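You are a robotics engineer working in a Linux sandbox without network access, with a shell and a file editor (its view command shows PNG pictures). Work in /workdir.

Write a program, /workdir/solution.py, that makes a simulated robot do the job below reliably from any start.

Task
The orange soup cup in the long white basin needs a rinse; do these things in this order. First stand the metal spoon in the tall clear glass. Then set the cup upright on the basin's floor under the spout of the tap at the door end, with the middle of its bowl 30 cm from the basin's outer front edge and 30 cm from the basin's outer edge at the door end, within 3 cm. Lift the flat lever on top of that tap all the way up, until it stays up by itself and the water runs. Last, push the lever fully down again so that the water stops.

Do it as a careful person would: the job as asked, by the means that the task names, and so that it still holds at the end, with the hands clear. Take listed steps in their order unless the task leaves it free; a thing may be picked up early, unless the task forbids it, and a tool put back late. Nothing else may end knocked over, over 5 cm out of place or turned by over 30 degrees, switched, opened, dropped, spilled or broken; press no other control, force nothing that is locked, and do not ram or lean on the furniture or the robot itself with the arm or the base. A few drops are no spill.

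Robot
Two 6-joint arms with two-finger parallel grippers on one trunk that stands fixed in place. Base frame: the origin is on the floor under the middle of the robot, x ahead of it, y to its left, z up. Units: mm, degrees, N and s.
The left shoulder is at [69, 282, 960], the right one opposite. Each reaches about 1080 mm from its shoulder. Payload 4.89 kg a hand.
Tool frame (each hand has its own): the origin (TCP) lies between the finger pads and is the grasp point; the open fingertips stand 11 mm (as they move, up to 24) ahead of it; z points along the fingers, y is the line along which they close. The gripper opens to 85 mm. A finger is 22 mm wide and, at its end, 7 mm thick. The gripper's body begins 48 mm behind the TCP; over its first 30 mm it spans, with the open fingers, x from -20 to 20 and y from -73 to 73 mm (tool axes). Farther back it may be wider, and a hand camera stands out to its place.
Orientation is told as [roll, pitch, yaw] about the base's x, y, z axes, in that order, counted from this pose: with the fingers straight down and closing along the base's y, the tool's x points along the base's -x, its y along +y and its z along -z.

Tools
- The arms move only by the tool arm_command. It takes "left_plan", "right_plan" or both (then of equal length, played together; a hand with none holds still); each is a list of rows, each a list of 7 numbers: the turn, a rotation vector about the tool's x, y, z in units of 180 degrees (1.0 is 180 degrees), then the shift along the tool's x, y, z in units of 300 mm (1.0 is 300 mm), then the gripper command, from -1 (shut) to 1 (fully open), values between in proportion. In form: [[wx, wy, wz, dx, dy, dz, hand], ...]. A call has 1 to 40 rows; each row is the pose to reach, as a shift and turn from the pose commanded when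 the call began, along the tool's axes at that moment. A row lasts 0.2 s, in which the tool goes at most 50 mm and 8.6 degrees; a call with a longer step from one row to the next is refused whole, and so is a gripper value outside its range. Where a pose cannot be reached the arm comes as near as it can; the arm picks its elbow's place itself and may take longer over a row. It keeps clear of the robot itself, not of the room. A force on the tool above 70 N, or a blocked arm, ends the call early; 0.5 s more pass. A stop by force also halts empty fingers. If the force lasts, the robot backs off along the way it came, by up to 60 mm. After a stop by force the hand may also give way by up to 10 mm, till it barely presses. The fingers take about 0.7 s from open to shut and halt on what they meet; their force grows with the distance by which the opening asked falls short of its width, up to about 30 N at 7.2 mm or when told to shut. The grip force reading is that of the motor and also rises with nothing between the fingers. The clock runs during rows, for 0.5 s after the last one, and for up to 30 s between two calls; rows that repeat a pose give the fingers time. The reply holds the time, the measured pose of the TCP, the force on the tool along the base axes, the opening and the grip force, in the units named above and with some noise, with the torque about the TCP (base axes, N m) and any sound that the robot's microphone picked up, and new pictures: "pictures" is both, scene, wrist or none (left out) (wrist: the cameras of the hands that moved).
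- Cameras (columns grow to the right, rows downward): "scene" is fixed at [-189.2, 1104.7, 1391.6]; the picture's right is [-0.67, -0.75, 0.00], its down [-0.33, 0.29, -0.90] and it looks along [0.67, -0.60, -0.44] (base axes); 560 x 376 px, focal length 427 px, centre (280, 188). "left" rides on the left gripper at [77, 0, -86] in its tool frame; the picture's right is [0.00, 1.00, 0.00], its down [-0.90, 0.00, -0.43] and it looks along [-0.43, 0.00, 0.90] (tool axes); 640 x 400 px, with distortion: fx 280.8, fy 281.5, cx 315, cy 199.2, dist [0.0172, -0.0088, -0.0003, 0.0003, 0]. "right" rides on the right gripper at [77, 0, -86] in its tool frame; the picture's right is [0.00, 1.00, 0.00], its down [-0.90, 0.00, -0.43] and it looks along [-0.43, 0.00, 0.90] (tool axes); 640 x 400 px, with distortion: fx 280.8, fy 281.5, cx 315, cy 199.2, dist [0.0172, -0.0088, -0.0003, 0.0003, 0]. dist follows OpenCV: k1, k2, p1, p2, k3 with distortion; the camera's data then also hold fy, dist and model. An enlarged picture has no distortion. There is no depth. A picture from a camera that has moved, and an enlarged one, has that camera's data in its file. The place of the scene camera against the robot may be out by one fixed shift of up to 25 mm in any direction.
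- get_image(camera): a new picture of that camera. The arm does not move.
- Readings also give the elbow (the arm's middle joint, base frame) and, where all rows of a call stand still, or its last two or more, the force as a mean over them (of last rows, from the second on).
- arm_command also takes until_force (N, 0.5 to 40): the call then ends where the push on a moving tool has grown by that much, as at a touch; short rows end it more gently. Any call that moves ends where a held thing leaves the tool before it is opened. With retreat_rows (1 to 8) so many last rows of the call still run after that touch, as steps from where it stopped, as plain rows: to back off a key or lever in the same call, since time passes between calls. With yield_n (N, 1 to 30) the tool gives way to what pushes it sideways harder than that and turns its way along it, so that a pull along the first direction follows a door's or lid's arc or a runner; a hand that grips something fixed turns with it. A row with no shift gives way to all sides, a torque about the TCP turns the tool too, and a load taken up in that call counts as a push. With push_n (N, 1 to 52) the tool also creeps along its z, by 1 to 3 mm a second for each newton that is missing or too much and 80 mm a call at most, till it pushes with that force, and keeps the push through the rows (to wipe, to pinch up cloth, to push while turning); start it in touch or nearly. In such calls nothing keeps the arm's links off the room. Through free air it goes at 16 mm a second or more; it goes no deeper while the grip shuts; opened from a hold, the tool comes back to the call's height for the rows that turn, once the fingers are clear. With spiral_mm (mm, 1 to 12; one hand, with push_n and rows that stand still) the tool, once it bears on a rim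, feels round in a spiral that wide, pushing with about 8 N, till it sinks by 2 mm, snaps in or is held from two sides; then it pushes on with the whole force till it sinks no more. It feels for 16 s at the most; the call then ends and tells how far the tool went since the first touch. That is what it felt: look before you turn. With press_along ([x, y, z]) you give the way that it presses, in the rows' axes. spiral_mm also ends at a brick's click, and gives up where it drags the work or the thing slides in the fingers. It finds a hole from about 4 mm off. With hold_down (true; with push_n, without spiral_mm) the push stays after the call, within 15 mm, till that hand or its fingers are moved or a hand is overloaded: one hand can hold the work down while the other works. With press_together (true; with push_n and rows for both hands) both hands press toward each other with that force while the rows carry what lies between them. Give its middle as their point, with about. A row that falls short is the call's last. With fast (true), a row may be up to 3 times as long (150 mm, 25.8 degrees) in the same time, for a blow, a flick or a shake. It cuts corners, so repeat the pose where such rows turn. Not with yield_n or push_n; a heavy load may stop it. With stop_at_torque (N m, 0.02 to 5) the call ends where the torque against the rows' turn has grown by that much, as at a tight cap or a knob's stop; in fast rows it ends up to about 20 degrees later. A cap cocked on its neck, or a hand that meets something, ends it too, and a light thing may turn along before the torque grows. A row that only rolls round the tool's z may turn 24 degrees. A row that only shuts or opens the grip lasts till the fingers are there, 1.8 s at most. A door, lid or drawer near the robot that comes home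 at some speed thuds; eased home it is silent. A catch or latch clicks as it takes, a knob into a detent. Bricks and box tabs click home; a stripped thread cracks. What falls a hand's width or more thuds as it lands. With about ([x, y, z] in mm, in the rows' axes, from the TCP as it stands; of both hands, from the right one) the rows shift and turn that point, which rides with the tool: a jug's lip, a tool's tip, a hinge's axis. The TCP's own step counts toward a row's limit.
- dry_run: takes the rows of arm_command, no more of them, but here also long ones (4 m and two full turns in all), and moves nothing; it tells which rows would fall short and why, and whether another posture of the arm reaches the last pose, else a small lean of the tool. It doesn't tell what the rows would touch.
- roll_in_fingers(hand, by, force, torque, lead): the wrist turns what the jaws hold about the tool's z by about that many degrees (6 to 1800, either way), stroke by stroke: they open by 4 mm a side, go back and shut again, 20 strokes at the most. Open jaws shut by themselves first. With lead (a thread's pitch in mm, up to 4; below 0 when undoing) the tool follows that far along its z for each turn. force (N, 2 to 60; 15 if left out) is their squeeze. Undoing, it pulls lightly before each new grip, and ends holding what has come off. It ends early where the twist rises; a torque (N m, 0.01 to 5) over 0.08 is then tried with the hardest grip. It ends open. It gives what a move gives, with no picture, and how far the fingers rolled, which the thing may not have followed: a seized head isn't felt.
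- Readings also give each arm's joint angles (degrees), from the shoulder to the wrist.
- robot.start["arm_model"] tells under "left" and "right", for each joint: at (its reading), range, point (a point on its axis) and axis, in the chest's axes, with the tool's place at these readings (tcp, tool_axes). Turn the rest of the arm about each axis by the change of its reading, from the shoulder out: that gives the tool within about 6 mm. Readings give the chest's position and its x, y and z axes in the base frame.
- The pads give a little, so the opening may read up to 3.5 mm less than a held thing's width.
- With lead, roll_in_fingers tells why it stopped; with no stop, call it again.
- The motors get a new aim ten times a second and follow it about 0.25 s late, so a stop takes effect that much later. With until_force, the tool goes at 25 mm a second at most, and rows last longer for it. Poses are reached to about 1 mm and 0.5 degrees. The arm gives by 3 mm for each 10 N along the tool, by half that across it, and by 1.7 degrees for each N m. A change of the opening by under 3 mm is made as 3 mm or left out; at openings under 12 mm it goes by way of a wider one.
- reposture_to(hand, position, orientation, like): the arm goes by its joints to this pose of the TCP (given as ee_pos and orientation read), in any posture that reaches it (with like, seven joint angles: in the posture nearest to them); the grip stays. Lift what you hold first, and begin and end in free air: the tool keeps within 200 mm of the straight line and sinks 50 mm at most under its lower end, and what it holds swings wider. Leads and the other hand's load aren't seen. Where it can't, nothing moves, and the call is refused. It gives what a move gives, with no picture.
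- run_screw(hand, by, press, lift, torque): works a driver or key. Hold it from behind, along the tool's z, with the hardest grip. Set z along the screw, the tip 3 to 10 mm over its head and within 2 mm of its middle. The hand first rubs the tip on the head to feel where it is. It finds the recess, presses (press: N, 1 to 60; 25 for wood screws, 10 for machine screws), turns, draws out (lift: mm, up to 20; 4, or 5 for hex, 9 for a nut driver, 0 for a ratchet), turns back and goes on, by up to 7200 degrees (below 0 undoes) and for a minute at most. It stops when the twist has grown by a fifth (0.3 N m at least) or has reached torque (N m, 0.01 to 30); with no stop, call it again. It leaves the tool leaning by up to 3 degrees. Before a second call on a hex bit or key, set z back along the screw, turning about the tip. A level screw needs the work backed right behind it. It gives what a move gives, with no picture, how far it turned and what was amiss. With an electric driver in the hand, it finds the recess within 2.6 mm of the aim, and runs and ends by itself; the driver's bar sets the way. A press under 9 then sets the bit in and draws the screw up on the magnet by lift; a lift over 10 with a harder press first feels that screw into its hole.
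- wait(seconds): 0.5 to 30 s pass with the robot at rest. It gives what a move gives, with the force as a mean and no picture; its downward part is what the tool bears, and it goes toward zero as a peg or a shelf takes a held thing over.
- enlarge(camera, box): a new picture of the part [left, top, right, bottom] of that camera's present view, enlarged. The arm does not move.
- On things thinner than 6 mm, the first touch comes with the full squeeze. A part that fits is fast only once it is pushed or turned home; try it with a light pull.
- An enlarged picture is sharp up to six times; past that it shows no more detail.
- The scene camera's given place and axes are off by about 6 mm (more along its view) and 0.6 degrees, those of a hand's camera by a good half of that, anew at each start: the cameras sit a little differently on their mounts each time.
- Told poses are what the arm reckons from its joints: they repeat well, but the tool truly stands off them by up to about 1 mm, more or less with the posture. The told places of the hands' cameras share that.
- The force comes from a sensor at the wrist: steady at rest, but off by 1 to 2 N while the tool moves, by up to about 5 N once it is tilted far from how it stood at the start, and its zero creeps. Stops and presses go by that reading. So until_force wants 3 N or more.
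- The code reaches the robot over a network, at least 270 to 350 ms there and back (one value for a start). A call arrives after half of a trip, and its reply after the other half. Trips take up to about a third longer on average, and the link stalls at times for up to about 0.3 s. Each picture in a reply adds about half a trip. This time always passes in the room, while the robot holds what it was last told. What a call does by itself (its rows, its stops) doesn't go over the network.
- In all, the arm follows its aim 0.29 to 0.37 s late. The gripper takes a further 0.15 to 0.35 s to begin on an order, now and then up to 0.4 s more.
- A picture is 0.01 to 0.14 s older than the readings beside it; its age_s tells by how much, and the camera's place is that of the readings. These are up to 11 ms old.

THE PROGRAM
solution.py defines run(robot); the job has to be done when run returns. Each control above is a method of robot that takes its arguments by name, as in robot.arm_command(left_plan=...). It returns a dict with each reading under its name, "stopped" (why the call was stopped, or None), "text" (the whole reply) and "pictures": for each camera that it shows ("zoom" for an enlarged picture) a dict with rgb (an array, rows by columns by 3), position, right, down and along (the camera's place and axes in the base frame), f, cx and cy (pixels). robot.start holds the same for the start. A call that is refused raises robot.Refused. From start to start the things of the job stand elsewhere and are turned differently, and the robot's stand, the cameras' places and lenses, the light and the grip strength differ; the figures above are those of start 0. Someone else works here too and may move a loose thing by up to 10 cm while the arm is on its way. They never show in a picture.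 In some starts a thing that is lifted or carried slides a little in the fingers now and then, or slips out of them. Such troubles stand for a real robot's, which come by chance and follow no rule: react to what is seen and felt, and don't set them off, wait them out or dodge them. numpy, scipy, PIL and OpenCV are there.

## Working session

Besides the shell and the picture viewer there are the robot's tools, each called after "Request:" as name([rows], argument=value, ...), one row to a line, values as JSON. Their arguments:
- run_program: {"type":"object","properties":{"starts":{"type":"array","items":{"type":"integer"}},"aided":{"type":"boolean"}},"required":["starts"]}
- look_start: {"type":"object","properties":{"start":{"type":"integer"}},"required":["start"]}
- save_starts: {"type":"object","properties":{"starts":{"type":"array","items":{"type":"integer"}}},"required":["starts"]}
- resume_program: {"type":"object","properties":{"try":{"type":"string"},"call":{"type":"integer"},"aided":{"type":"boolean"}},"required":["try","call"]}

Start 0 reads:
t: 0.0
left_ee_pos: [465.9, 311.7, 1234.8]
left_orientation: [0.0, 0.0, 0.0]
left_wrist_force: [0.0, 0.0, 0.0]
left_wrist_torque: [0.0, 0.0, 0.0]
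left_finger_gap: 85.3
left_grip_force: 0.1
left_joint angles: [-3.7, -11.0, 0.0, 86.3, 75.3, 90.0, -3.7]
left_elbow: [-21.2, 407.9, 1377.0]
right_ee_pos: [367.7, -123.3, 1262.5]
right_orientation: [0.0, 0.0, 0.0]
right_wrist_force: [0.0, 0.0, 0.0]
right_wrist_torque: [0.0, 0.0, 0.0]
right_finger_gap: 85.3
right_grip_force: 0.0
right_joint angles: [25.7, -8.9, 0.0, 80.4, 71.5, 90.0, 25.7]
right_elbow: [-2.0, -442.1, 1379.8]
chest position: [-0.2, 0.1, 960.1]
chest axes: [[1.0, 0.0, 0.0], [0.0, 1.0, 0.0], [0.0, 0.0, 1.0]]
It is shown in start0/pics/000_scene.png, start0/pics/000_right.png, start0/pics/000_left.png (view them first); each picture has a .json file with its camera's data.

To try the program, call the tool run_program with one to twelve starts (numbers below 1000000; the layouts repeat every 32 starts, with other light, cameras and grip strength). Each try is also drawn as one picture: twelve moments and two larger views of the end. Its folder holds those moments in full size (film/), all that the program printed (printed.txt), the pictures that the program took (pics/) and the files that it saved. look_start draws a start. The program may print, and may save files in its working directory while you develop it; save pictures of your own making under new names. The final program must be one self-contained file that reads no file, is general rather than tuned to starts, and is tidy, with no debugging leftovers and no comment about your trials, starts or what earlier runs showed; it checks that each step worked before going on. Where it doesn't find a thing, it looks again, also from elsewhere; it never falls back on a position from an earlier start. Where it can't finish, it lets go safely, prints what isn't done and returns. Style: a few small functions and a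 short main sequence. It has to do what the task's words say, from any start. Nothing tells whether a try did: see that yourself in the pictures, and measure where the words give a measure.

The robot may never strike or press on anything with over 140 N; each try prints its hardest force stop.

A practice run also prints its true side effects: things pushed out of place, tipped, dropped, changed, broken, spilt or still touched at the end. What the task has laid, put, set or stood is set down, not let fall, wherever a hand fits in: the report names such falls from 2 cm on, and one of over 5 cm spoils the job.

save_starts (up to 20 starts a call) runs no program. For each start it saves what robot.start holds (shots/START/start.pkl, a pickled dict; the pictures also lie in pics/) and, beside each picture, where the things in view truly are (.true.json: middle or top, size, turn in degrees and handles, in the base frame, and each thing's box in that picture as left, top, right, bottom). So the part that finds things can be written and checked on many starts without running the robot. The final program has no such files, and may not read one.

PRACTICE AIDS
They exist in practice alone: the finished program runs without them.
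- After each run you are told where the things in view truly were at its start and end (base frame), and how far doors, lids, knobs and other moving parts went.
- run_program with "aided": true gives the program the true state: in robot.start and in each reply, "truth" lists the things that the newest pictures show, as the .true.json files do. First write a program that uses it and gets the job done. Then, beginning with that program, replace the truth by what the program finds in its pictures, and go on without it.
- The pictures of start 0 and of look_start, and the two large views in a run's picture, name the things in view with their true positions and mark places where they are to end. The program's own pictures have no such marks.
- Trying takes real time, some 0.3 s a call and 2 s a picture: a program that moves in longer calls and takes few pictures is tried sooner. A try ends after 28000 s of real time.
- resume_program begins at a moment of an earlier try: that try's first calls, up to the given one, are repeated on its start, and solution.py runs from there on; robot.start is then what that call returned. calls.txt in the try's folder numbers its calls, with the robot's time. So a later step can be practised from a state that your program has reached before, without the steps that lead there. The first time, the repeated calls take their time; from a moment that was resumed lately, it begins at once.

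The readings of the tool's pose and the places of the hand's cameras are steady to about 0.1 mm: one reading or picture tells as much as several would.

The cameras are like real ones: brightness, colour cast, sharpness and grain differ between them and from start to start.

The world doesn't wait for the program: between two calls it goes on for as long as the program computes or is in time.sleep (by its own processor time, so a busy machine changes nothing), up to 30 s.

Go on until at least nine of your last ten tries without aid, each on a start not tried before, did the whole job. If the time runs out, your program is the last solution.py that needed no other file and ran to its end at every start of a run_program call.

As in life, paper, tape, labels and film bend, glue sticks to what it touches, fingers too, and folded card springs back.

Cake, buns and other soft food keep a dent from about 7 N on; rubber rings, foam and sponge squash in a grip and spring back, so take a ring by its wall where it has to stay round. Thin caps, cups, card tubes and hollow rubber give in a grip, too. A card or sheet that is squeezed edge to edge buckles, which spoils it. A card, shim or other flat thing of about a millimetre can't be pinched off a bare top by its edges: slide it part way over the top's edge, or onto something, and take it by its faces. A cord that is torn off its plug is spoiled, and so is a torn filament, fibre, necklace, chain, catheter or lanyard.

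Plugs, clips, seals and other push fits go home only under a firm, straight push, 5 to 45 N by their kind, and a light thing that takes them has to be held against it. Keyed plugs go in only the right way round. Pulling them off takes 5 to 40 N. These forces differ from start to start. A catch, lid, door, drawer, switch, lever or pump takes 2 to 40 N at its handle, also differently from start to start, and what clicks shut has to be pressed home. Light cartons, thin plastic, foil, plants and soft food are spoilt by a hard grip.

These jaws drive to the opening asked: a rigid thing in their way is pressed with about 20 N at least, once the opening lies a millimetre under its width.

```bash
cd /workdir; ls -laR . | head -50; cat start0/pics/*.json; nproc; free -g; python3 -c "import cv2,scipy,numpy;print(cv2.__version__,scipy.__version__,numpy.__version__)"; pip list 2>/dev/null
```

```text
.:
total 16
drwxr-xr-x  4 agent agent 4096 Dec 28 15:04 .
drwxr-xr-x 22 root  root  4096 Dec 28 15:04 ..
drwxr-xr-x  2 agent agent 4096 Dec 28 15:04 pics
drwxr-xr-x  3 agent agent 4096 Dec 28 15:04 start0

./pics:
total 8
drwxr-xr-x 2 agent agent 4096 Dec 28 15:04 .
drwxr-xr-x 4 agent agent 4096 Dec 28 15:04 ..

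./start0:
total 12
drwxr-xr-x 3 agent agent 4096 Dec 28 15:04 .
drwxr-xr-x 4 agent agent 4096 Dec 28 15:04 ..
drwxr-xr-x 2 agent agent 4096 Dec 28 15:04 pics

./start0/pics:
total 1048
drwxr-xr-x 2 agent agent   4096 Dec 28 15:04 .
drwxr-xr-x 3 agent agent   4096 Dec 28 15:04 ..
-rw-r--r-- 1 agent agent    272 Jan  1  1970 000_left.json
-rw-r--r-- 1 agent agent 351294 Jan  1  1970 000_left.png
-rw-r--r-- 1 agent agent    273 Jan  1  1970 000_right.json
-rw-r--r-- 1 agent agent 374023 Jan  1  1970 000_right.png
-rw-r--r-- 1 agent agent    198 Jan  1  1970 000_scene.json
-rw-r--r-- 1 agent agent 320047 Jan  1  1970 000_scene.png
{"position": [388.3, 311.5, 1322.0], "right": [0.0014, 1.0, 0.0009], "down": [0.9026, -0.0016, 0.4304], "along": [0.4304, 0.0002, -0.9026], "f": 280.8, "cx": 315.0, "cy": 199.2, "fy": 281.5, "dist": [0.0172, -0.0088, -0.0003, 0.0003, 0], "model": "radial", "age_s": 0.029}{"position": [290.4, -124.4, 1348.4], "right": [0.0019, 1.0, 0.0013], "down": [0.9028, -0.0023, 0.4301], "along": [0.4301, 0.0004, -0.9028], "f": 280.8, "cx": 315.0, "cy": 199.2, "fy": 281.5, "dist": [0.0172, -0.0088, -0.0003, 0.0003, 0], "model": "radial", "age_s": 0.048}{"position": [-189.2, 1104.7, 1391.6], "right": [-0.6659, -0.746, 0.0], "down": [-0.3255, 0.2905, -0.8998], "along": [0.6713, -0.5992, -0.4363], "f": 426.8, "cx": 280.0, "cy": 188.0, "age_s": 0.055}2
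               total        used        free      shared  buff/cache   available
Mem:               3           0           3           0           0           3
Swap:              0           0           0
4.12.0 1.16.1 2.3.5
```

View /workdir/start0/pics/000_scene.png

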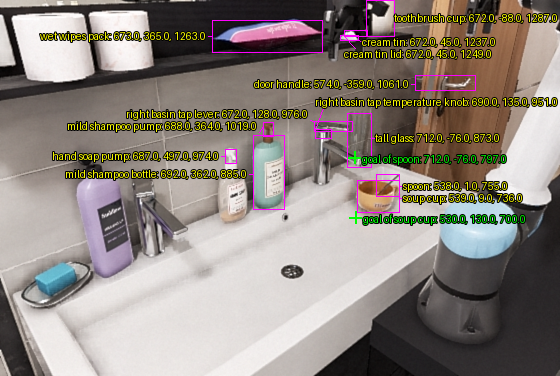

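View /workdir/start0/pics/000_right.png

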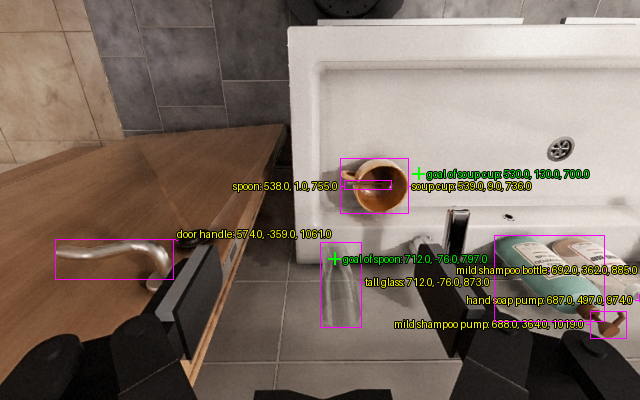

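View /workdir/start0/pics/000_left.png

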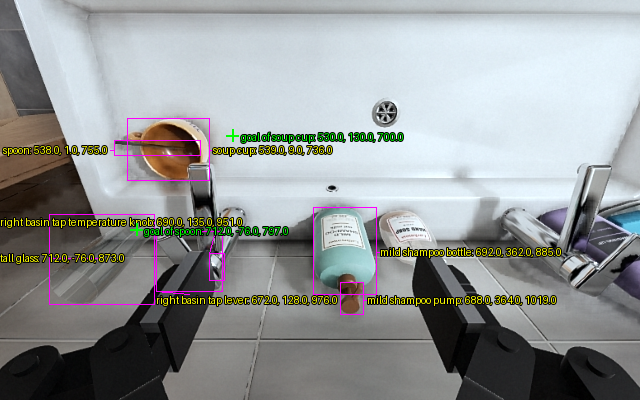

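Request:
save_starts(starts=[0,1,2,3,4,5,6,7,8,9,10,11,12,13,14,15,16,17,18,19])

```text
shots/0: start.pkl, pics/000_scene.true.json, pics/000_right.true.json, pics/000_left.true.json
shots/1: start.pkl, pics/000_scene.true.json, pics/000_right.true.json, pics/000_left.true.json
shots/2: start.pkl, pics/000_scene.true.json, pics/000_right.true.json, pics/000_left.true.json
shots/3: start.pkl, pics/000_scene.true.json, pics/000_right.true.json, pics/000_left.true.json
shots/4: start.pkl, pics/000_scene.true.json, pics/000_right.true.json, pics/000_left.true.json
shots/5: start.pkl, pics/000_scene.true.json, pics/000_right.true.json, pics/000_left.true.json
shots/6: start.pkl, pics/000_scene.true.json, pics/000_right.true.json, pics/000_left.true.json
shots/7: start.pkl, pics/000_scene.true.json, pics/000_right.true.json, pics/000_left.true.json
shots/8: start.pkl, pics/000_scene.true.json, pics/000_right.true.json, pics/000_left.true.json
shots/9: start.pkl, pics/000_scene.true.json, pics/000_right.true.json, pics/000_left.true.json
shots/10: start.pkl, pics/000_scene.true.json, pics/000_right.true.json, pics/000_left.true.json
shots/11: start.pkl, pics/000_scene.true.json, pics/000_right.true.json, pics/000_left.true.json
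shots/12: start.pkl, pics/000_scene.true.json, pics/000_right.true.json, pics/000_left.true.json
shots/13: start.pkl, pics/000_scene.true.json, pics/000_right.true.json, pics/000_left.true.json
shots/14: start.pkl, pics/000_scene.true.json, pics/000_right.true.json, pics/000_left.true.json
shots/15: start.pkl, pics/000_scene.true.json, pics/000_right.true.json, pics/000_left.true.json
shots/16: start.pkl, pics/000_scene.true.json, pics/000_right.true.json, pics/000_left.true.json
shots/17: start.pkl, pics/000_scene.true.json, pics/000_right.true.json, pics/000_left.true.json
shots/18: start.pkl, pics/000_scene.true.json, pics/000_right.true.json, pics/000_left.true.json
shots/19: start.pkl, pics/000_scene.true.json, pics/000_right.true.json, pics/000_left.true.json
```

```bash
cd /workdir; ls -R shots | head -40
```

```text
shots:
0
1
10
11
12
13
14
15
16
17
18
19
2
3
4
5
6
7
8
9

shots/0:
pics
start.pkl

shots/0/pics:
000_left.json
000_left.png
000_left.true.json
000_right.json
000_right.png
000_right.true.json
000_scene.json
000_scene.png
000_scene.true.json

shots/1:
pics
start.pkl
```

```bash
cd /workdir; for c in scene right left; do cat shots/0/pics/000_$c.true.json; echo; done; python3 -c "
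import pickle
d=pickle.load(open('shots/0/start.pkl','rb'))
for k,v in d.items():
    if k!='pictures': print(k,':',v)
    else:
        for c,p in v.items(): print(c,{a:(b if a!='rgb' else b.shape) for a,b in p.items()})
"
```

```text
{"time_s": 0.0, "things": [{"name": "spoon", "centre": [538.0, 1.0, 755.0], "size": [158.0, 22.0, 6.0], "yaw": 71.0, "tilt": 37, "foot_top_z": [705.0, 804.0], "box": [376, 174, 399, 196]}, {"name": "tall glass", "centre": [712.0, -76.0, 873.0], "size": [76.0, 74.0, 190.0], "yaw": -122.0, "tilt": 0, "foot_top_z": [778.0, 968.0], "box": [347, 113, 371, 167]}, {"name": "soup cup", "centre": [539.0, 9.0, 736.0], "size": [157.0, 117.0, 72.0], "yaw": -108.0, "tilt": 1, "foot_top_z": [699.0, 774.0], "box": [357, 180, 399, 212]}, {"name": "trough basin", "top": [460.0, 450.0, 697.0], "size": [280.0, 1040.0], "yaw": -180.0}, {"name": "right basin tap lever", "centre": [672.0, 128.0, 976.0], "handles": [[625.0, 109.0, 979.0]], "moves": "turns", "axis": [-0.37, 0.93, 0.0], "pivot": [701.0, 139.0, 967.0], "now": -0.0, "shut_open": [0.0, 28.0], "box": [314, 121, 352, 131]}, {"name": "wet wipes pack", "centre": [673.0, 365.0, 1263.0], "size": [290.0, 98.0, 64.0], "yaw": -90.0, "tilt": 0, "foot_top_z": [1231.0, 1295.0], "box": [212, 20, 322, 52]}, {"name": "toothbrush cup", "centre": [672.0, -88.0, 1287.0], "size": [74.0, 74.0, 113.0], "yaw": -172.0, "tilt": 0, "foot_top_z": [1231.0, 1344.0], "box": [366, 0, 394, 36]}, {"name": "mild shampoo pump", "centre": [688.0, 364.0, 1019.0], "handles": [[692.0, 362.0, 1028.0]], "moves": "slides", "axis": [0.0, 0.0, -1.0], "now": -0.0, "shut_open": [0.0, 14.0], "box": [263, 122, 273, 136]}, {"name": "cream tin", "centre": [672.0, 45.0, 1237.0], "size": [84.0, 84.0, 12.0], "yaw": 180.0, "tilt": 0, "foot_top_z": [1231.0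, 1243.0], "box": [340, 35, 358, 40]}, {"name": "cream tin lid", "centre": [672.0, 45.0, 1249.0], "size": [87.0, 87.0, 11.0], "yaw": 180.0, "tilt": 0, "foot_top_z": [1243.0, 1254.0], "box": [344, 30, 367, 36]}, {"name": "door handle", "centre": [574.0, -359.0, 1061.0], "handles": [[653.0, -377.0, 1062.0]], "moves": "turns", "axis": [1.0, 0.08, 0.0], "pivot": [584.0, -312.0, 1062.0], "now": -0.0, "shut_open": [0.0, 35.0], "box": [415, 75, 475, 90]}, {"name": "hand soap pump", "centre": [687.0, 497.0, 974.0], "handles": [[692.0, 495.0, 983.0]], "moves": "slides", "axis": [0.0, 0.0, -1.0], "now": -0.0, "shut_open": [0.0, 14.0], "box": [225, 149, 236, 163]}, {"name": "right basin tap temperature knob", "centre": [690.0, 135.0, 951.0], "handles": [[690.0, 135.0, 952.0]], "moves": "turns", "axis": [0.0, 0.0, -1.0], "pivot": [690.0, 135.0, 940.0], "now": -22.0, "shut_open": [-50.0, 50.0], "box": [315, 129, 331, 138]}, {"name": "mild shampoo bottle", "centre": [692.0, 362.0, 885.0], "size": [104.0, 67.0, 214.0], "yaw": -88.0, "tilt": 0, "foot_top_z": [778.0, 992.0], "box": [253, 135, 284, 209]}]}
{"time_s": 0.0, "things": [{"name": "spoon", "centre": [538.0, 1.0, 755.0], "size": [158.0, 22.0, 6.0], "yaw": 71.0, "tilt": 37, "foot_top_z": [705.0, 804.0], "box": [344, 180, 391, 189]}, {"name": "tall glass", "centre": [712.0, -76.0, 873.0], "size": [76.0, 74.0, 190.0], "yaw": -122.0, "tilt": 0, "foot_top_z": [778.0, 968.0], "box": [320, 242, 361, 327]}, {"name": "soup cup", "centre": [539.0, 9.0, 736.0], "size": [157.0, 117.0, 72.0], "yaw": -108.0, "tilt": 1, "foot_top_z": [699.0, 774.0], "box": [340, 158, 408, 213]}, {"name": "trough basin", "top": [460.0, 450.0, 697.0], "size": [280.0, 1040.0], "yaw": -180.0}, {"name": "right basin tap lever", "centre": [672.0, 128.0, 976.0], "handles":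 [[625.0, 109.0, 979.0]], "moves": "turns", "axis": [-0.37, 0.93, 0.0], "pivot": [701.0, 139.0, 967.0], "now": -0.0, "shut_open": [0.0, 28.0]}, {"name": "wet wipes pack", "centre": [673.0, 365.0, 1263.0], "size": [290.0, 98.0, 64.0], "yaw": -90.0, "tilt": 0, "foot_top_z": [1231.0, 1295.0]}, {"name": "toothbrush cup", "centre": [672.0, -88.0, 1287.0], "size": [74.0, 74.0, 113.0], "yaw": -172.0, "tilt": 0, "foot_top_z": [1231.0, 1344.0]}, {"name": "mild shampoo pump", "centre": [688.0, 364.0, 1019.0], "handles": [[692.0, 362.0, 1028.0]], "moves": "slides", "axis": [0.0, 0.0, -1.0], "now": -0.0, "shut_open": [0.0, 14.0], "box": [590, 311, 626, 338]}, {"name": "cream tin", "centre": [672.0, 45.0, 1237.0], "size": [84.0, 84.0, 12.0], "yaw": 180.0, "tilt": 0, "foot_top_z": [1231.0, 1243.0]}, {"name": "cream tin lid", "centre": [672.0, 45.0, 1249.0], "size": [87.0, 87.0, 11.0], "yaw": 180.0, "tilt": 0, "foot_top_z": [1243.0, 1254.0]}, {"name": "door handle", "centre": [574.0, -359.0, 1061.0], "handles": [[653.0, -377.0, 1062.0]], "moves": "turns", "axis": [1.0, 0.08, 0.0], "pivot": [584.0, -312.0, 1062.0], "now": -0.0, "shut_open": [0.0, 35.0], "box": [55, 239, 173, 279]}, {"name": "hand soap pump", "centre": [687.0, 497.0, 974.0], "handles": [[692.0, 495.0, 983.0]], "moves": "slides", "axis": [0.0, 0.0, -1.0], "now": -0.0, "shut_open": [0.0, 14.0], "box": [639, 294, 644, 301]}, {"name": "right basin tap temperature knob", "centre": [690.0, 135.0, 951.0], "handles": [[690.0, 135.0, 952.0]], "moves": "turns", "axis": [0.0, 0.0, -1.0], "pivot": [690.0, 135.0, 940.0], "now": -22.0, "shut_open": [-50.0, 50.0]}, {"name": "mild shampoo bottle", "centre": [692.0, 362.0, 885.0], "size": [104.0, 67.0, 214.0], "yaw": -88.0, "tilt": 0, "foot_top_z": [778.0, 992.0], "box": [494, 235, 604,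 321]}]}
{"time_s": 0.0, "things": [{"name": "spoon", "centre": [538.0, 1.0, 755.0], "size": [158.0, 22.0, 6.0], "yaw": 71.0, "tilt": 37, "foot_top_z": [705.0, 804.0], "box": [114, 140, 200, 155]}, {"name": "tall glass", "centre": [712.0, -76.0, 873.0], "size": [76.0, 74.0, 190.0], "yaw": -122.0, "tilt": 0, "foot_top_z": [778.0, 968.0], "box": [49, 214, 154, 304]}, {"name": "soup cup", "centre": [539.0, 9.0, 736.0], "size": [157.0, 117.0, 72.0], "yaw": -108.0, "tilt": 1, "foot_top_z": [699.0, 774.0], "box": [127, 118, 209, 180]}, {"name": "trough basin", "top": [460.0, 450.0, 697.0], "size": [280.0, 1040.0], "yaw": -180.0}, {"name": "right basin tap lever", "centre": [672.0, 128.0, 976.0], "handles": [[625.0, 109.0, 979.0]], "moves": "turns", "axis": [-0.37, 0.93, 0.0], "pivot": [701.0, 139.0, 967.0], "now": -0.0, "shut_open": [0.0, 28.0], "box": [156, 231, 222, 291]}, {"name": "wet wipes pack", "centre": [673.0, 365.0, 1263.0], "size": [290.0, 98.0, 64.0], "yaw": -90.0, "tilt": 0, "foot_top_z": [1231.0, 1295.0]}, {"name": "toothbrush cup", "centre": [672.0, -88.0, 1287.0], "size": [74.0, 74.0, 113.0], "yaw": -172.0, "tilt": 0, "foot_top_z": [1231.0, 1344.0]}, {"name": "mild shampoo pump", "centre": [688.0, 364.0, 1019.0], "handles": [[692.0, 362.0, 1028.0]], "moves": "slides", "axis": [0.0, 0.0, -1.0], "now": -0.0, "shut_open": [0.0, 14.0], "box": [340, 282, 363, 314]}, {"name": "cream tin", "centre": [672.0, 45.0, 1237.0], "size": [84.0, 84.0, 12.0], "yaw": 180.0, "tilt": 0, "foot_top_z": [1231.0, 1243.0]}, {"name": "cream tin lid", "centre": [672.0, 45.0, 1249.0], "size": [87.0, 87.0, 11.0], "yaw": 180.0, "tilt": 0, "foot_top_z": [1243.0, 1254.0]}, {"name": "door handle", "centre": [574.0, -359.0, 1061.0], "handles": [[653.0, -377.0, 1062.0]], "moves": "turns", "axis":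 [1.0, 0.08, 0.0], "pivot": [584.0, -312.0, 1062.0], "now": -0.0, "shut_open": [0.0, 35.0]}, {"name": "hand soap pump", "centre": [687.0, 497.0, 974.0], "handles": [[692.0, 495.0, 983.0]], "moves": "slides", "axis": [0.0, 0.0, -1.0], "now": -0.0, "shut_open": [0.0, 14.0]}, {"name": "right basin tap temperature knob", "centre": [690.0, 135.0, 951.0], "handles": [[690.0, 135.0, 952.0]], "moves": "turns", "axis": [0.0, 0.0, -1.0], "pivot": [690.0, 135.0, 940.0], "now": -22.0, "shut_open": [-50.0, 50.0], "box": [209, 253, 224, 280]}, {"name": "mild shampoo bottle", "centre": [692.0, 362.0, 885.0], "size": [104.0, 67.0, 214.0], "yaw": -88.0, "tilt": 0, "foot_top_z": [778.0, 992.0], "box": [313, 207, 376, 294]}]}
stopped : None
text : t: 0.0
left_ee_pos: [465.9, 311.7, 1234.8]
left_orientation: [0.0, 0.0, 0.0]
left_wrist_force: [0.0, 0.0, 0.0]
left_wrist_torque: [0.0, 0.0, 0.0]
left_finger_gap: 85.3
left_grip_force: 0.1
left_joint angles: [-3.7, -11.0, 0.0, 86.3, 75.3, 90.0, -3.7]
left_elbow: [-21.2, 407.9, 1377.0]
right_ee_pos: [367.7, -123.3, 1262.5]
right_orientation: [0.0, 0.0, 0.0]
right_wrist_force: [0.0, 0.0, 0.0]
right_wrist_torque: [0.0, 0.0, 0.0]
right_finger_gap: 85.3
right_grip_force: 0.0
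right_joint angles: [25.7, -8.9, 0.0, 80.4, 71.5, 90.0, 25.7]
right_elbow: [-2.0, -442.1, 1379.8]
chest position: [-0.2, 0.1, 960.1]
chest axes: [[1.0, 0.0, 0.0], [0.0, 1.0, 0.0], [0.0, 0.0, 1.0]]
t : 0.0
left_ee_pos : [465.9, 311.7, 1234.8]
left_orientation : [0.0, 0.0, 0.0]
left_wrist_force : [0.0, 0.0, 0.0]
left_wrist_torque : [0.0, 0.0, 0.0]
left_finger_gap : 85.3
left_grip_force : 0.1
left_joint angles : [-3.7, -11.0, 0.0, 86.3, 75.3, 90.0, -3.7]
left_elbow : [-21.2, 407.9, 1377.0]
right_ee_pos : [367.7, -123.3, 1262.5]
right_orientation : [0.0, 0.0, 0.0]
right_wrist_force : [0.0, 0.0, 0.0]
right_wrist_torque : [0.0, 0.0, 0.0]
right_finger_gap : 85.3
right_grip_force : 0.0
right_joint angles : [25.7, -8.9, 0.0, 80.4, 71.5, 90.0, 25.7]
right_elbow : [-2.0, -442.1, 1379.8]
chest position : [-0.2, 0.1, 960.1]
chest axes : [[1.0, 0.0, 0.0], [0.0, 1.0, 0.0], [0.0, 0.0, 1.0]]
scene {'position': array([-189.2, 1104.7, 1391.6]), 'right': array([-0.6659, -0.746 ,  0.    ]), 'down': array([-0.3255,  0.2905, -0.8998]), 'along': array([ 0.6713, -0.5992, -0.4363]), 'f': 426.8, 'cx': 280.0, 'cy': 188.0, 'age_s': 0.055, 'rgb': (376, 560, 3)}
right {'position': array([ 290.4, -124.4, 1348.4]), 'right': array([0.0019, 1.    , 0.0013]), 'down': array([ 0.9028, -0.0023,  0.4301]), 'along': array([ 4.301e-01,  4.000e-04, -9.028e-01]), 'f': 280.8, 'cx': 315.0, 'cy': 199.2, 'fy': 281.5, 'dist': array([ 0.0172, -0.0088, -0.0003,  0.0003,  0.    ]), 'model': 'radial', 'age_s': 0.048, 'rgb': (400, 640, 3)}
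left {'position': array([ 388.3,  311.5, 1322. ]), 'right': array([1.4e-03, 1.0e+00, 9.0e-04]), 'down': array([ 0.9026, -0.0016,  0.4304]), 'along': array([ 4.304e-01,  2.000e-04, -9.026e-01]), 'f': 280.8, 'cx': 315.0, 'cy': 199.2, 'fy': 281.5, 'dist': array([ 0.0172, -0.0088, -0.0003,  0.0003,  0.    ]), 'model': 'radial', 'age_s': 0.029, 'rgb': (400, 640, 3)}
arm_model : {'left': {'at': [-3.7, -11.02, 0.0, 86.3, 75.3, 89.98, -3.66], 'range': [[-170.0, 170.0], [-95.0, 112.0], [0.0, 0.0], [2.0, 164.0], [-66.0, 273.0], [-170.0, 170.0], [-175.0, 175.0]], 'point': [[60.0, 420.0, 0.0], [68.9, 282.3, 0.0], [68.9, 282.3, 0.0], [-20.6, 407.8, 417.2], [357.7, 432.2, 516.8], [365.9, 305.5, 516.8], [465.7, 311.9, 416.8]], 'axis': [[0.0, 0.0, -1.0], [-0.0645, 0.9979, 0.0], [0.0, 0.0, 0.0], [-0.0645, 0.9979, 0.0], [0.0645, -0.9979, 0.0], [0.9979, 0.0645, 0.0003], [-0.0003, 0.0004, 1.0]], 'slides': [False, False, False, False, False, False, False], 'tcp': [465.8, 311.8, 274.7], 'tool_axes': [[-1.0, -0.0007, -0.0003], [-0.0007, 1.0, -0.0004], [0.0003, -0.0004, -1.0]]}, 'right': {'at': [25.68, -8.89, 0.0, 80.35, 71.46, 89.99, 25.67], 'range': [[-170.0, 170.0], [-95.0, 112.0], [0.0, 0.0], [2.0, 164.0], [-66.0, 273.0], [-170.0, 170.0], [-175.0, 175.0]], 'point': [[60.0, -420.0, 0.0], [0.2, -295.6, 0.0], [0.2, -295.6, 0.0], [-2.2, -442.2, 419.9], [332.7, -281.1, 544.5], [277.7, -166.7, 544.5], [367.8, -123.3, 444.5]], 'axis': [[0.0, 0.0, 1.0], [-0.4333, 0.9012, 0.0], [0.0, 0.0, 0.0], [-0.4333, 0.9012, 0.0], [0.4333, -0.9012, 0.0], [-0.9012, -0.4333, 0.0], [-0.0001, 0.0002, -1.0]], 'slides': [False, False, False, False, False, False, False], 'tcp': [367.8, -123.3, 302.5], 'tool_axes': [[-1.0, -0.0001, 0.0001], [-0.0001, 1.0, 0.0002], [-0.0001, 0.0002, -1.0]]}}
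```

Request:
save_starts(starts=[20,21,22,23,24,25,26,27,28,29,30,31])

```text
shots/20: start.pkl, pics/000_scene.true.json, pics/000_right.true.json, pics/000_left.true.json
shots/21: start.pkl, pics/000_scene.true.json, pics/000_right.true.json, pics/000_left.true.json
shots/22: start.pkl, pics/000_scene.true.json, pics/000_right.true.json, pics/000_left.true.json
shots/23: start.pkl, pics/000_scene.true.json, pics/000_right.true.json, pics/000_left.true.json
shots/24: start.pkl, pics/000_scene.true.json, pics/000_right.true.json, pics/000_left.true.json
shots/25: start.pkl, pics/000_scene.true.json, pics/000_right.true.json, pics/000_left.true.json
shots/26: start.pkl, pics/000_scene.true.json, pics/000_right.true.json, pics/000_left.true.json
shots/27: start.pkl, pics/000_scene.true.json, pics/000_right.true.json, pics/000_left.true.json
shots/28: start.pkl, pics/000_scene.true.json, pics/000_right.true.json, pics/000_left.true.json
shots/29: start.pkl, pics/000_scene.true.json, pics/000_right.true.json, pics/000_left.true.json
shots/30: start.pkl, pics/000_scene.true.json, pics/000_right.true.json, pics/000_left.true.json
shots/31: start.pkl, pics/000_scene.true.json, pics/000_right.true.json, pics/000_left.true.json
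```

```bash
cd /workdir; cat > tab.py <<'E'
import json,pickle,glob
for s in range(32):
    T={}
    try:
        for c in ('scene','right','left'):
            for t in json.load(open(f'shots/{s}/pics/000_{c}.true.json'))['things']: T[t['name']]=t
    except Exception as e: continue
    d=pickle.load(open(f'shots/{s}/start.pkl','rb'))
    g=lambda n,*k:[T[n].get(a) for a in k] if n in T else None
    print(s,'spoon',g('spoon','centre','size','yaw','tilt','foot_top_z'),'cup',g('soup cup','centre','size','yaw','foot_top_z'))
    print('   glass',g('tall glass','centre','size','foot_top_z'),'basin',g('trough basin','top','size','yaw'))
    print('   lever',g('right basin tap lever','handles','axis','pivot','shut_open'),g('right basin tap temperature knob','pivot','now'),d['left_ee_pos'],d['right_ee_pos'])
E
python3 tab.py | sed 's/\.0//g'
```

```text
0 spoon [[538, 1, 755], [158, 22, 6], 71, 37, [705, 804]] cup [[539, 9, 736], [157, 117, 72], -108, [699, 774]]
   glass [[712, -76, 873], [76, 74, 190], [778, 968]] basin [[460, 450, 697], [280, 1040], -180]
   lever [[[625, 109, 979]], [-0.37, 0.93, 0], [701, 139, 967], [0, 28]] [[690, 135, 940], -22] [465.9, 311.7, 1234.8] [367.7, -123.3, 1262.5]
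1 spoon [[488, 1, 755], [158, 22, 6], 71, 37, [705, 804]] cup [[489, 9, 736], [157, 117, 72], -108, [699, 774]]
   glass [[651, -5, 873], [76, 74, 190], [778, 968]] basin [[410, 450, 697], [280, 1040], -180]
   lever [[[575, 109, 979]], [-0.37, 0.93, 0], [651, 139, 967], [0, 28]] [[640, 135, 940], -22] [532.9, 325.6, 1215.6] [379.4, -80.7, 1268.8]
2 spoon [[488, 1, 755], [158, 22, 6], 71, 37, [705, 804]] cup [[489, 9, 736], [157, 117, 72], -108, [699, 774]]
   glass [[638, -27, 873], [76, 74, 190], [778, 968]] basin [[410, 450, 697], [280, 1040], 180]
   lever [[[575, 109, 979]], [-0.37, 0.93, 0], [651, 139, 967], [0, 28]] [[640, 135, 940], -22] [496.6, 260.1, 1244.4] [457.8, -124.6, 1222.4]
3 spoon [[538, -49, 755], [158, 22, 6], 71, 37, [705, 804]] cup [[539, -41, 736], [157, 117, 72], -108, [699, 774]]
   glass [[712, -181, 873], [76, 74, 190], [778, 968]] basin [[460, 400, 697], [280, 1040], 180]
   lever [[[625, 59, 979]], [-0.37, 0.93, 0], [701, 89, 967], [0, 28]] [[690, 85, 940], -22] [495.6, 262.1, 1203.1] [498.4, -256.6, 1191.1]
4 spoon [[538, 51, 755], [158, 22, 6], 71, 37, [705, 804]] cup [[539, 59, 736], [157, 117, 72], -108, [699, 774]]
   glass [[690, 20, 873], [76, 74, 190], [778, 968]] basin [[460, 500, 697], [280, 1040], 180]
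   lever [[[625, 159, 979]], [-0.37, 0.93, 0], [701, 189, 967], [0, 28]] [[690, 185, 940], -22] [451.8, 331.3, 1218.4] [469.8, -65.1, 1158.9]
5 spoon [[488, 1, 755], [158, 22, 6], 71, 37, [705, 804]] cup [[489, 9, 736], [157, 117, 72], -108, [699, 774]]
   glass [[639, -50, 873], [76, 74, 190], [778, 968]] basin [[410, 450, 697], [280, 1040], 180]
   lever [[[575, 109, 979]], [-0.37, 0.93, 0], [651, 139, 967], [0, 28]] [[640, 135, 940], -22] [517.3, 294.3, 1217] [459.3, -116.8, 1203.6]
6 spoon [[538, 51, 755], [158, 22, 6], 71, 37, [705, 804]] cup [[539, 59, 736], [157, 117, 72], -108, [699, 774]]
   glass [[682, -51, 873], [76, 74, 190], [778, 968]] basin [[460, 500, 697], [280, 1040], 180]
   lever [[[625, 159, 979]], [-0.37, 0.93, 0], [701, 189, 967], [0, 28]] [[690, 185, 940], -22] [444.2, 342, 1261.9] [464.5, -94.1, 1199]
7 spoon [[538, 51, 755], [158, 22, 6], 71, 37, [705, 804]] cup [[539, 59, 736], [157, 117, 72], -108, [699, 774]]
   glass [[697, -5, 873], [76, 74, 190], [778, 968]] basin [[460, 500, 697], [280, 1040], 180]
   lever [[[625, 159, 979]], [-0.37, 0.93, 0], [701, 189, 967], [0, 28]] [[690, 185, 940], -22] [501.7, 375.2, 1197.6] [382.9, -62.2, 1283.4]
8 spoon [[488, 1, 755], [158, 22, 6], 71, 37, [705, 804]] cup [[489, 9, 736], [157, 117, 72], -108, [699, 774]]
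   glass [[635, 69, 873], [76, 74, 190], [778, 968]] basin [[410, 450, 697], [280, 1040], 180]
   lever [[[575, 109, 979]], [-0.37, 0.93, 0], [651, 139, 967], [0, 28]] [[640, 135, 940], -22] [495.4, 262.4, 1188] [457.1, -124.9, 1207.1]
9 spoon [[538, 1, 755], [158, 22, 6], 71, 37, [705, 804]] cup [[539, 9, 736], [157, 117, 72], -108, [699, 774]]
   glass [[708, 31, 873], [76, 74, 190], [778, 968]] basin [[460, 450, 697], [280, 1040], 180]
   lever [[[625, 109, 979]], [-0.37, 0.93, 0], [701, 139, 967], [0, 28]] [[690, 135, 940], -22] [481.1, 286.3, 1245.2] [449.3, -151.1, 1233.4]
10 spoon [[538, 1, 755], [158, 22, 6], 71, 37, [705, 804]] cup [[539, 9, 736], [157, 117, 72], -108, [699, 774]]
   glass [[696, 27, 873], [76, 74, 190], [778, 968]] basin [[460, 450, 697], [280, 1040], -180]
   lever [[[625, 109, 979]], [-0.37, 0.93, 0], [701, 139, 967], [0, 28]] [[690, 135, 940], -22] [351.6, 164.4, 1284.7] [456.8, -128.4, 1203]
11 spoon [[488, 1, 755], [158, 22, 6], 71, 37, [705, 804]] cup [[489, 9, 736], [157, 117, 72], -108, [699, 774]]
   glass [[636, 50, 873], [76, 74, 190], [778, 968]] basin [[410, 450, 697], [280, 1040], 180]
   lever [[[575, 109, 979]], [-0.37, 0.93, 0], [651, 139, 967], [0, 28]] [[640, 135, 940], -22] [452.9, 330.3, 1186.7] [449.9, -149.9, 1227.6]
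12 spoon [[538, 1, 755], [158, 22, 6], 71, 37, [705, 804]] cup [[539, 9, 736], [157, 117, 72], -108, [699, 774]]
   glass [[674, -15, 873], [76, 74, 190], [778, 968]] basin [[460, 450, 697], [280, 1040], -180]
   lever [[[625, 109, 979]], [-0.37, 0.93, 0], [701, 139, 967], [0, 28]] [[690, 135, 940], -22] [342.4, 182.5, 1289] [448.3, -155.8, 1193.6]
13 spoon [[488, 1, 755], [158, 22, 6], 71, 37, [705, 804]] cup [[489, 9, 736], [157, 117, 72], -108, [699, 774]]
   glass [[655, -30, 873], [76, 74, 190], [778, 968]] basin [[410, 450, 697], [280, 1040], 180]
   lever [[[575, 109, 979]], [-0.37, 0.93, 0], [651, 139, 967], [0, 28]] [[640, 135, 940], -22] [426.5, 207.9, 1244.8] [380.6, -76.7, 1237.7]
14 spoon [[538, 1, 755], [158, 22, 6], 71, 37, [705, 804]] cup [[539, 9, 736], [157, 117, 72], -108, [699, 774]]
   glass [[685, -82, 873], [76, 74, 190], [778, 968]] basin [[460, 450, 697], [280, 1040], 180]
   lever [[[625, 109, 979]], [-0.37, 0.93, 0], [701, 139, 967], [0, 28]] [[690, 135, 940], -22] [512.5, 227.7, 1178.7] [366, -128.5, 1275.5]
15 spoon [[488, -49, 755], [158, 22, 6], 71, 37, [705, 804]] cup [[489, -41, 736], [157, 117, 72], -108, [699, 774]]
   glass [[650, -123, 873], [76, 74, 190], [778, 968]] basin [[410, 400, 697], [280, 1040], -180]
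   lever [[[575, 59, 979]], [-0.37, 0.93, 0], [651, 89, 967], [0, 28]] [[640, 85, 940], -22] [488.9, 275, 1206.5] [455.4, -132.9, 1188.3]
16 spoon [[488, 1, 755], [158, 22, 6], 71, 37, [705, 804]] cup [[489, 9, 736], [157, 117, 72], -108, [699, 774]]
   glass [[651, -66, 873], [76, 74, 190], [778, 968]] basin [[410, 450, 697], [280, 1040], 180]
   lever [[[575, 109, 979]], [-0.37, 0.93, 0], [651, 139, 967], [0, 28]] [[640, 135, 940], -22] [541.8, 305.4, 1205.4] [369.6, -119.3, 1283.9]
17 spoon [[538, -49, 755], [158, 22, 6], 71, 37, [705, 804]] cup [[539, -41, 736], [157, 117, 72], -108, [699, 774]]
   glass [[678, -185, 873], [76, 74, 190], [778, 968]] basin [[460, 400, 697], [280, 1040], 180]
   lever [[[625, 59, 979]], [-0.37, 0.93, 0], [701, 89, 967], [0, 28]] None [367.9, 122.8, 1264.2] [431.1, -197.7, 1259.8]
18 spoon [[538, 51, 755], [158, 22, 6], 71, 37, [705, 804]] cup [[539, 59, 736], [157, 117, 72], -108, [699, 774]]
   glass [[697, -31, 873], [76, 74, 190], [778, 968]] basin [[460, 500, 697], [280, 1040], 180]
   lever [[[625, 159, 979]], [-0.37, 0.93, 0], [701, 189, 967], [0, 28]] [[690, 185, 940], -22] [454.7, 327.4, 1248.4] [381.9, -68.4, 1224.5]
19 spoon [[538, 1, 755], [158, 22, 6], 71, 37, [705, 804]] cup [[539, 9, 736], [157, 117, 72], -108, [699, 774]]
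   glass [[688, -97, 873], [76, 74, 190], [778, 968]] basin [[460, 450, 697], [280, 1040], -180]
   lever [[[625, 109, 979]], [-0.37, 0.93, 0], [701, 139, 967], [0, 28]] [[690, 135, 940], -22] [497.8, 256.7, 1239.1] [453.4, -139.4, 1197.5]
20 spoon [[538, 51, 755], [158, 22, 6], 71, 37, [705, 804]] cup [[539, 59, 736], [157, 117, 72], -108, [699, 774]]
   glass [[686, -37, 873], [76, 74, 190], [778, 968]] basin [[460, 500, 697], [280, 1040], 180]
   lever [[[625, 159, 979]], [-0.37, 0.93, 0], [701, 189, 967], [0, 28]] [[690, 185, 940], -22] [451.7, 331.8, 1231.7] [376.9, -92.8, 1257.9]
21 spoon [[538, 1, 755], [158, 22, 6], 71, 37, [705, 804]] cup [[539, 9, 736], [157, 117, 72], -108, [699, 774]]
   glass [[700, 52, 873], [76, 74, 190], [778, 968]] basin [[460, 450, 697], [280, 1040], 180]
   lever [[[625, 109, 979]], [-0.37, 0.93, 0], [701, 139, 967], [0, 28]] [[690, 135, 940], -22] [411.4, 236.8, 1265.6] [377.4, -90.3, 1280.5]
22 spoon [[488, 1, 755], [158, 22, 6], 71, 37, [705, 804]] cup [[489, 9, 736], [157, 117, 72], -108, [699, 774]]
   glass [[657, -52, 873], [76, 74, 190], [778, 968]] basin [[410, 450, 697], [280, 1040], 180]
   lever [[[575, 109, 979]], [-0.37, 0.93, 0], [651, 139, 967], [0, 28]] [[640, 135, 940], -22] [487.4, 276.6, 1216.6] [370.3, -116, 1271.6]
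23 spoon [[488, 1, 755], [158, 22, 6], 71, 37, [705, 804]] cup [[489, 9, 736], [157, 117, 72], -108, [699, 774]]
   glass [[640, -78, 873], [76, 74, 190], [778, 968]] basin [[410, 450, 697], [280, 1040], 180]
   lever [[[575, 109, 979]], [-0.37, 0.93, 0], [651, 139, 967], [0, 28]] [[640, 135, 940], -22] [431.7, 194.8, 1254.3] [366.7, -127, 1283.6]
24 spoon [[538, 51, 755], [158, 22, 6], 71, 37, [705, 804]] cup [[539, 59, 736], [157, 117, 72], -108, [699, 774]]
   glass [[704, 49, 873], [76, 74, 190], [778, 968]] basin [[460, 500, 697], [280, 1040], -180]
   lever [[[625, 159, 979]], [-0.37, 0.93, 0], [701, 189, 967], [0, 28]] [[690, 185, 940], -22] [438, 350.1, 1226] [371.7, -110.9, 1240.3]
25 spoon [[538, 1, 755], [158, 22, 6], 71, 37, [705, 804]] cup [[539, 9, 736], [157, 117, 72], -108, [699, 774]]
   glass [[708, -21, 873], [76, 74, 190], [778, 968]] basin [[460, 450, 697], [280, 1040], 180]
   lever [[[625, 109, 979]], [-0.37, 0.93, 0], [701, 139, 967], [0, 28]] [[690, 135, 940], -22] [482.6, 285.5, 1198.1] [380.5, -74.9, 1260.4]
26 spoon [[488, 1, 755], [158, 22, 6], 71, 37, [705, 804]] cup [[489, 9, 736], [157, 117, 72], -108, [699, 774]]
   glass [[626, -50, 873], [76, 74, 190], [778, 968]] basin [[410, 450, 697], [280, 1040], 180]
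   lever [[[575, 109, 979]], [-0.37, 0.93, 0], [651, 139, 967], [0, 28]] [[640, 135, 940], -22] [428.8, 202.8, 1276.2] [368.2, -122.6, 1282.6]
27 spoon [[538, -49, 755], [158, 22, 6], 71, 37, [705, 804]] cup [[539, -41, 736], [157, 117, 72], -108, [699, 774]]
   glass [[709, -175, 873], [76, 74, 190], [778, 968]] basin [[460, 400, 697], [280, 1040], 180]
   lever [[[625, 59, 979]], [-0.37, 0.93, 0], [701, 89, 967], [0, 28]] [[690, 85, 940], -22] [521.6, 205.2, 1197.5] [528.2, -189.1, 1199]
28 spoon [[538, 1, 755], [158, 22, 6], 71, 37, [705, 804]] cup [[539, 9, 736], [157, 117, 72], -108, [699, 774]]
   glass [[710, -69, 873], [76, 74, 190], [778, 968]] basin [[460, 450, 697], [280, 1040], 180]
   lever [[[625, 109, 979]], [-0.37, 0.93, 0], [701, 139, 967], [0, 28]] [[690, 135, 940], -22] [475.8, 295.1, 1257.1] [374.7, -100.5, 1258.2]
29 spoon [[538, 1, 755], [158, 22, 6], 71, 37, [705, 804]] cup [[539, 9, 736], [157, 117, 72], -108, [699, 774]]
   glass [[692, 19, 873], [76, 74, 190], [778, 968]] basin [[460, 450, 697], [280, 1040], 180]
   lever [[[625, 109, 979]], [-0.37, 0.93, 0], [701, 139, 967], [0, 28]] [[690, 135, 940], -22] [513.2, 344.7, 1207.6] [465.7, -88.3, 1203.7]
30 spoon [[538, -49, 755], [158, 22, 6], 71, 37, [705, 804]] cup [[539, -41, 736], [157, 117, 72], -108, [699, 774]]
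   glass [[681, -120, 873], [76, 74, 190], [778, 968]] basin [[460, 400, 697], [280, 1040], -180]
   lever [[[625, 59, 979]], [-0.37, 0.93, 0], [701, 89, 967], [0, 28]] [[690, 85, 940], -22] [502.9, 247.9, 1196.6] [434.8, -190.4, 1244.8]
31 spoon [[488, 1, 755], [158, 22, 6], 71, 37, [705, 804]] cup [[489, 9, 736], [157, 117, 72], -108, [699, 774]]
   glass [[662, -77, 873], [76, 74, 190], [778, 968]] basin [[410, 450, 697], [280, 1040], -180]
   lever [[[575, 109, 979]], [-0.37, 0.93, 0], [651, 139, 967], [0, 28]] [[640, 135, 940], -22] [506.7, 240.4, 1225.7] [458.1, -122.6, 1202.8]
```

```bash
cd /workdir; cat > mont.py <<'E'
import sys,cv2,numpy as np
# usage: mont.py out cols scale files...
out,cols,sc=sys.argv[1],int(sys.argv[2]),float(sys.argv[3])
ims=[cv2.imread(f) for f in sys.argv[4:]]
ims=[cv2.resize(i,None,fx=sc,fy=sc,interpolation=cv2.INTER_CUBIC if sc>1 else cv2.INTER_AREA) for i in ims]
h=max(i.shape[0] for i in ims);w=max(i.shape[1] for i in ims)
rows=(len(ims)+cols-1)//cols
M=np.zeros((rows*h,cols*w,3),np.uint8)
for k,(i,f) in enumerate(zip(ims,sys.argv[4:])):
    i=i.copy();cv2.putText(i,f[-28:],(3,12),0,.4,(0,0,255),1)
    M[k//cols*h:k//cols*h+i.shape[0],k%cols*w:k%cols*w+i.shape[1]]=i
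cv2.imwrite(out,M)
E
python3 mont.py /tmp/m.png 3 1 shots/{3,8,21}/pics/000_{scene,right,left}.png
```

```text
(no output)
```

View /tmp/m.png

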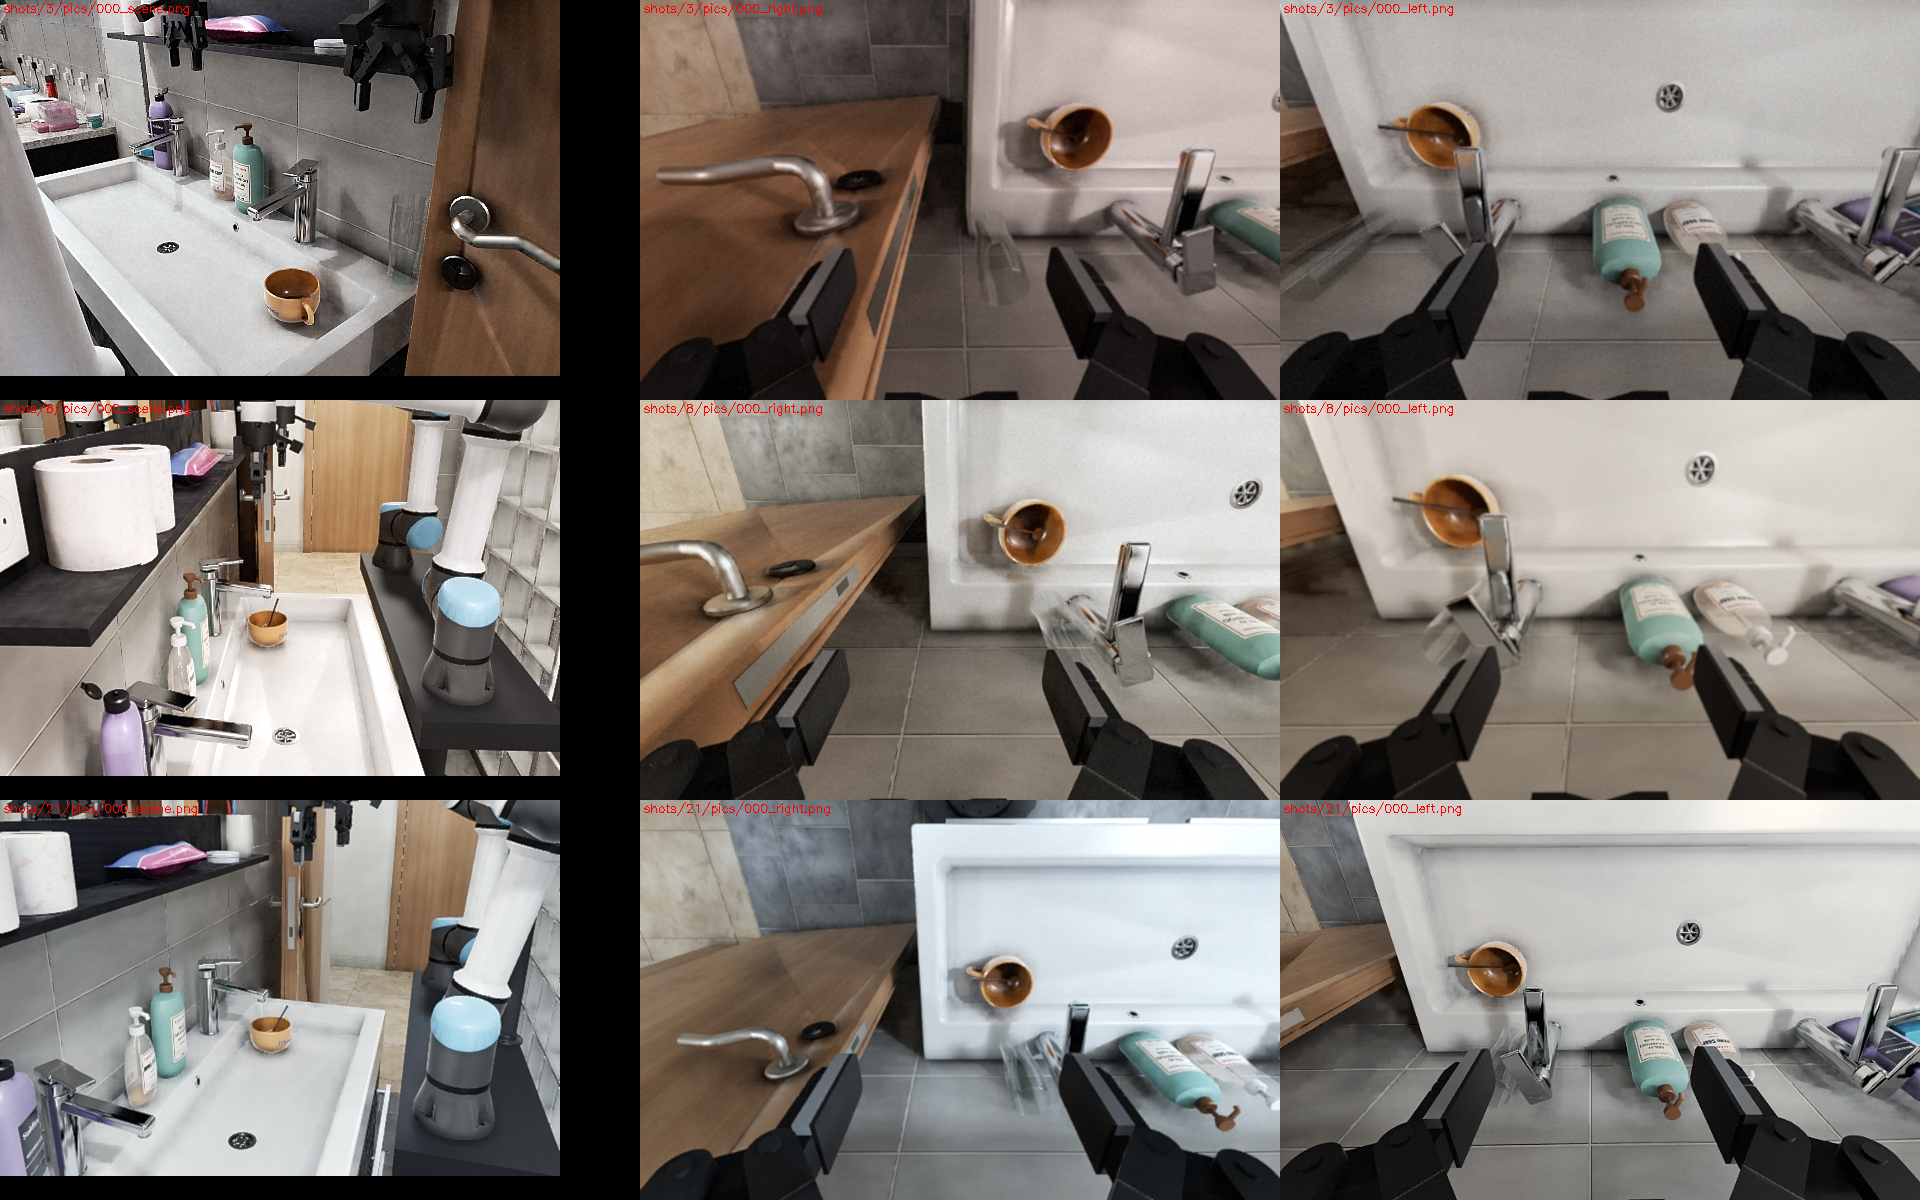

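Request:
look_start(start=8)

```text
t: 0.0
left_ee_pos: [495.4, 262.4, 1188.0]
left_orientation: [0.0, 0.0, -0.1]
left_wrist_force: [0.0, 0.0, 0.0]
left_wrist_torque: [0.0, 0.0, 0.0]
left_finger_gap: 85.2
left_grip_force: 0.0
left_joint angles: [3.0, -6.2, 0.0, 89.3, 83.0, 90.0, 3.0]
left_elbow: [14.0, 414.9, 1383.0]
right_ee_pos: [457.1, -124.9, 1207.1]
right_orientation: [0.0, 0.0, 0.0]
right_wrist_force: [0.0, 0.0, 0.0]
right_wrist_torque: [0.0, 0.0, 0.0]
right_finger_gap: 85.2
right_grip_force: 0.2
right_joint angles: [20.9, -1.4, 0.0, 81.9, 80.5, 90.0, 20.9]
right_elbow: [48.1, -417.0, 1385.0]
chest position: [-0.1, -0.2, 960.0]
chest axes: [[1.0, -0.0004, 0.0], [0.0004, 1.0, 0.0], [0.0, 0.0, 1.0]]
pictures: runs/003_start8/pics/000_scene.png, runs/003_start8/pics/000_right.png, runs/003_start8/pics/000_left.png
```

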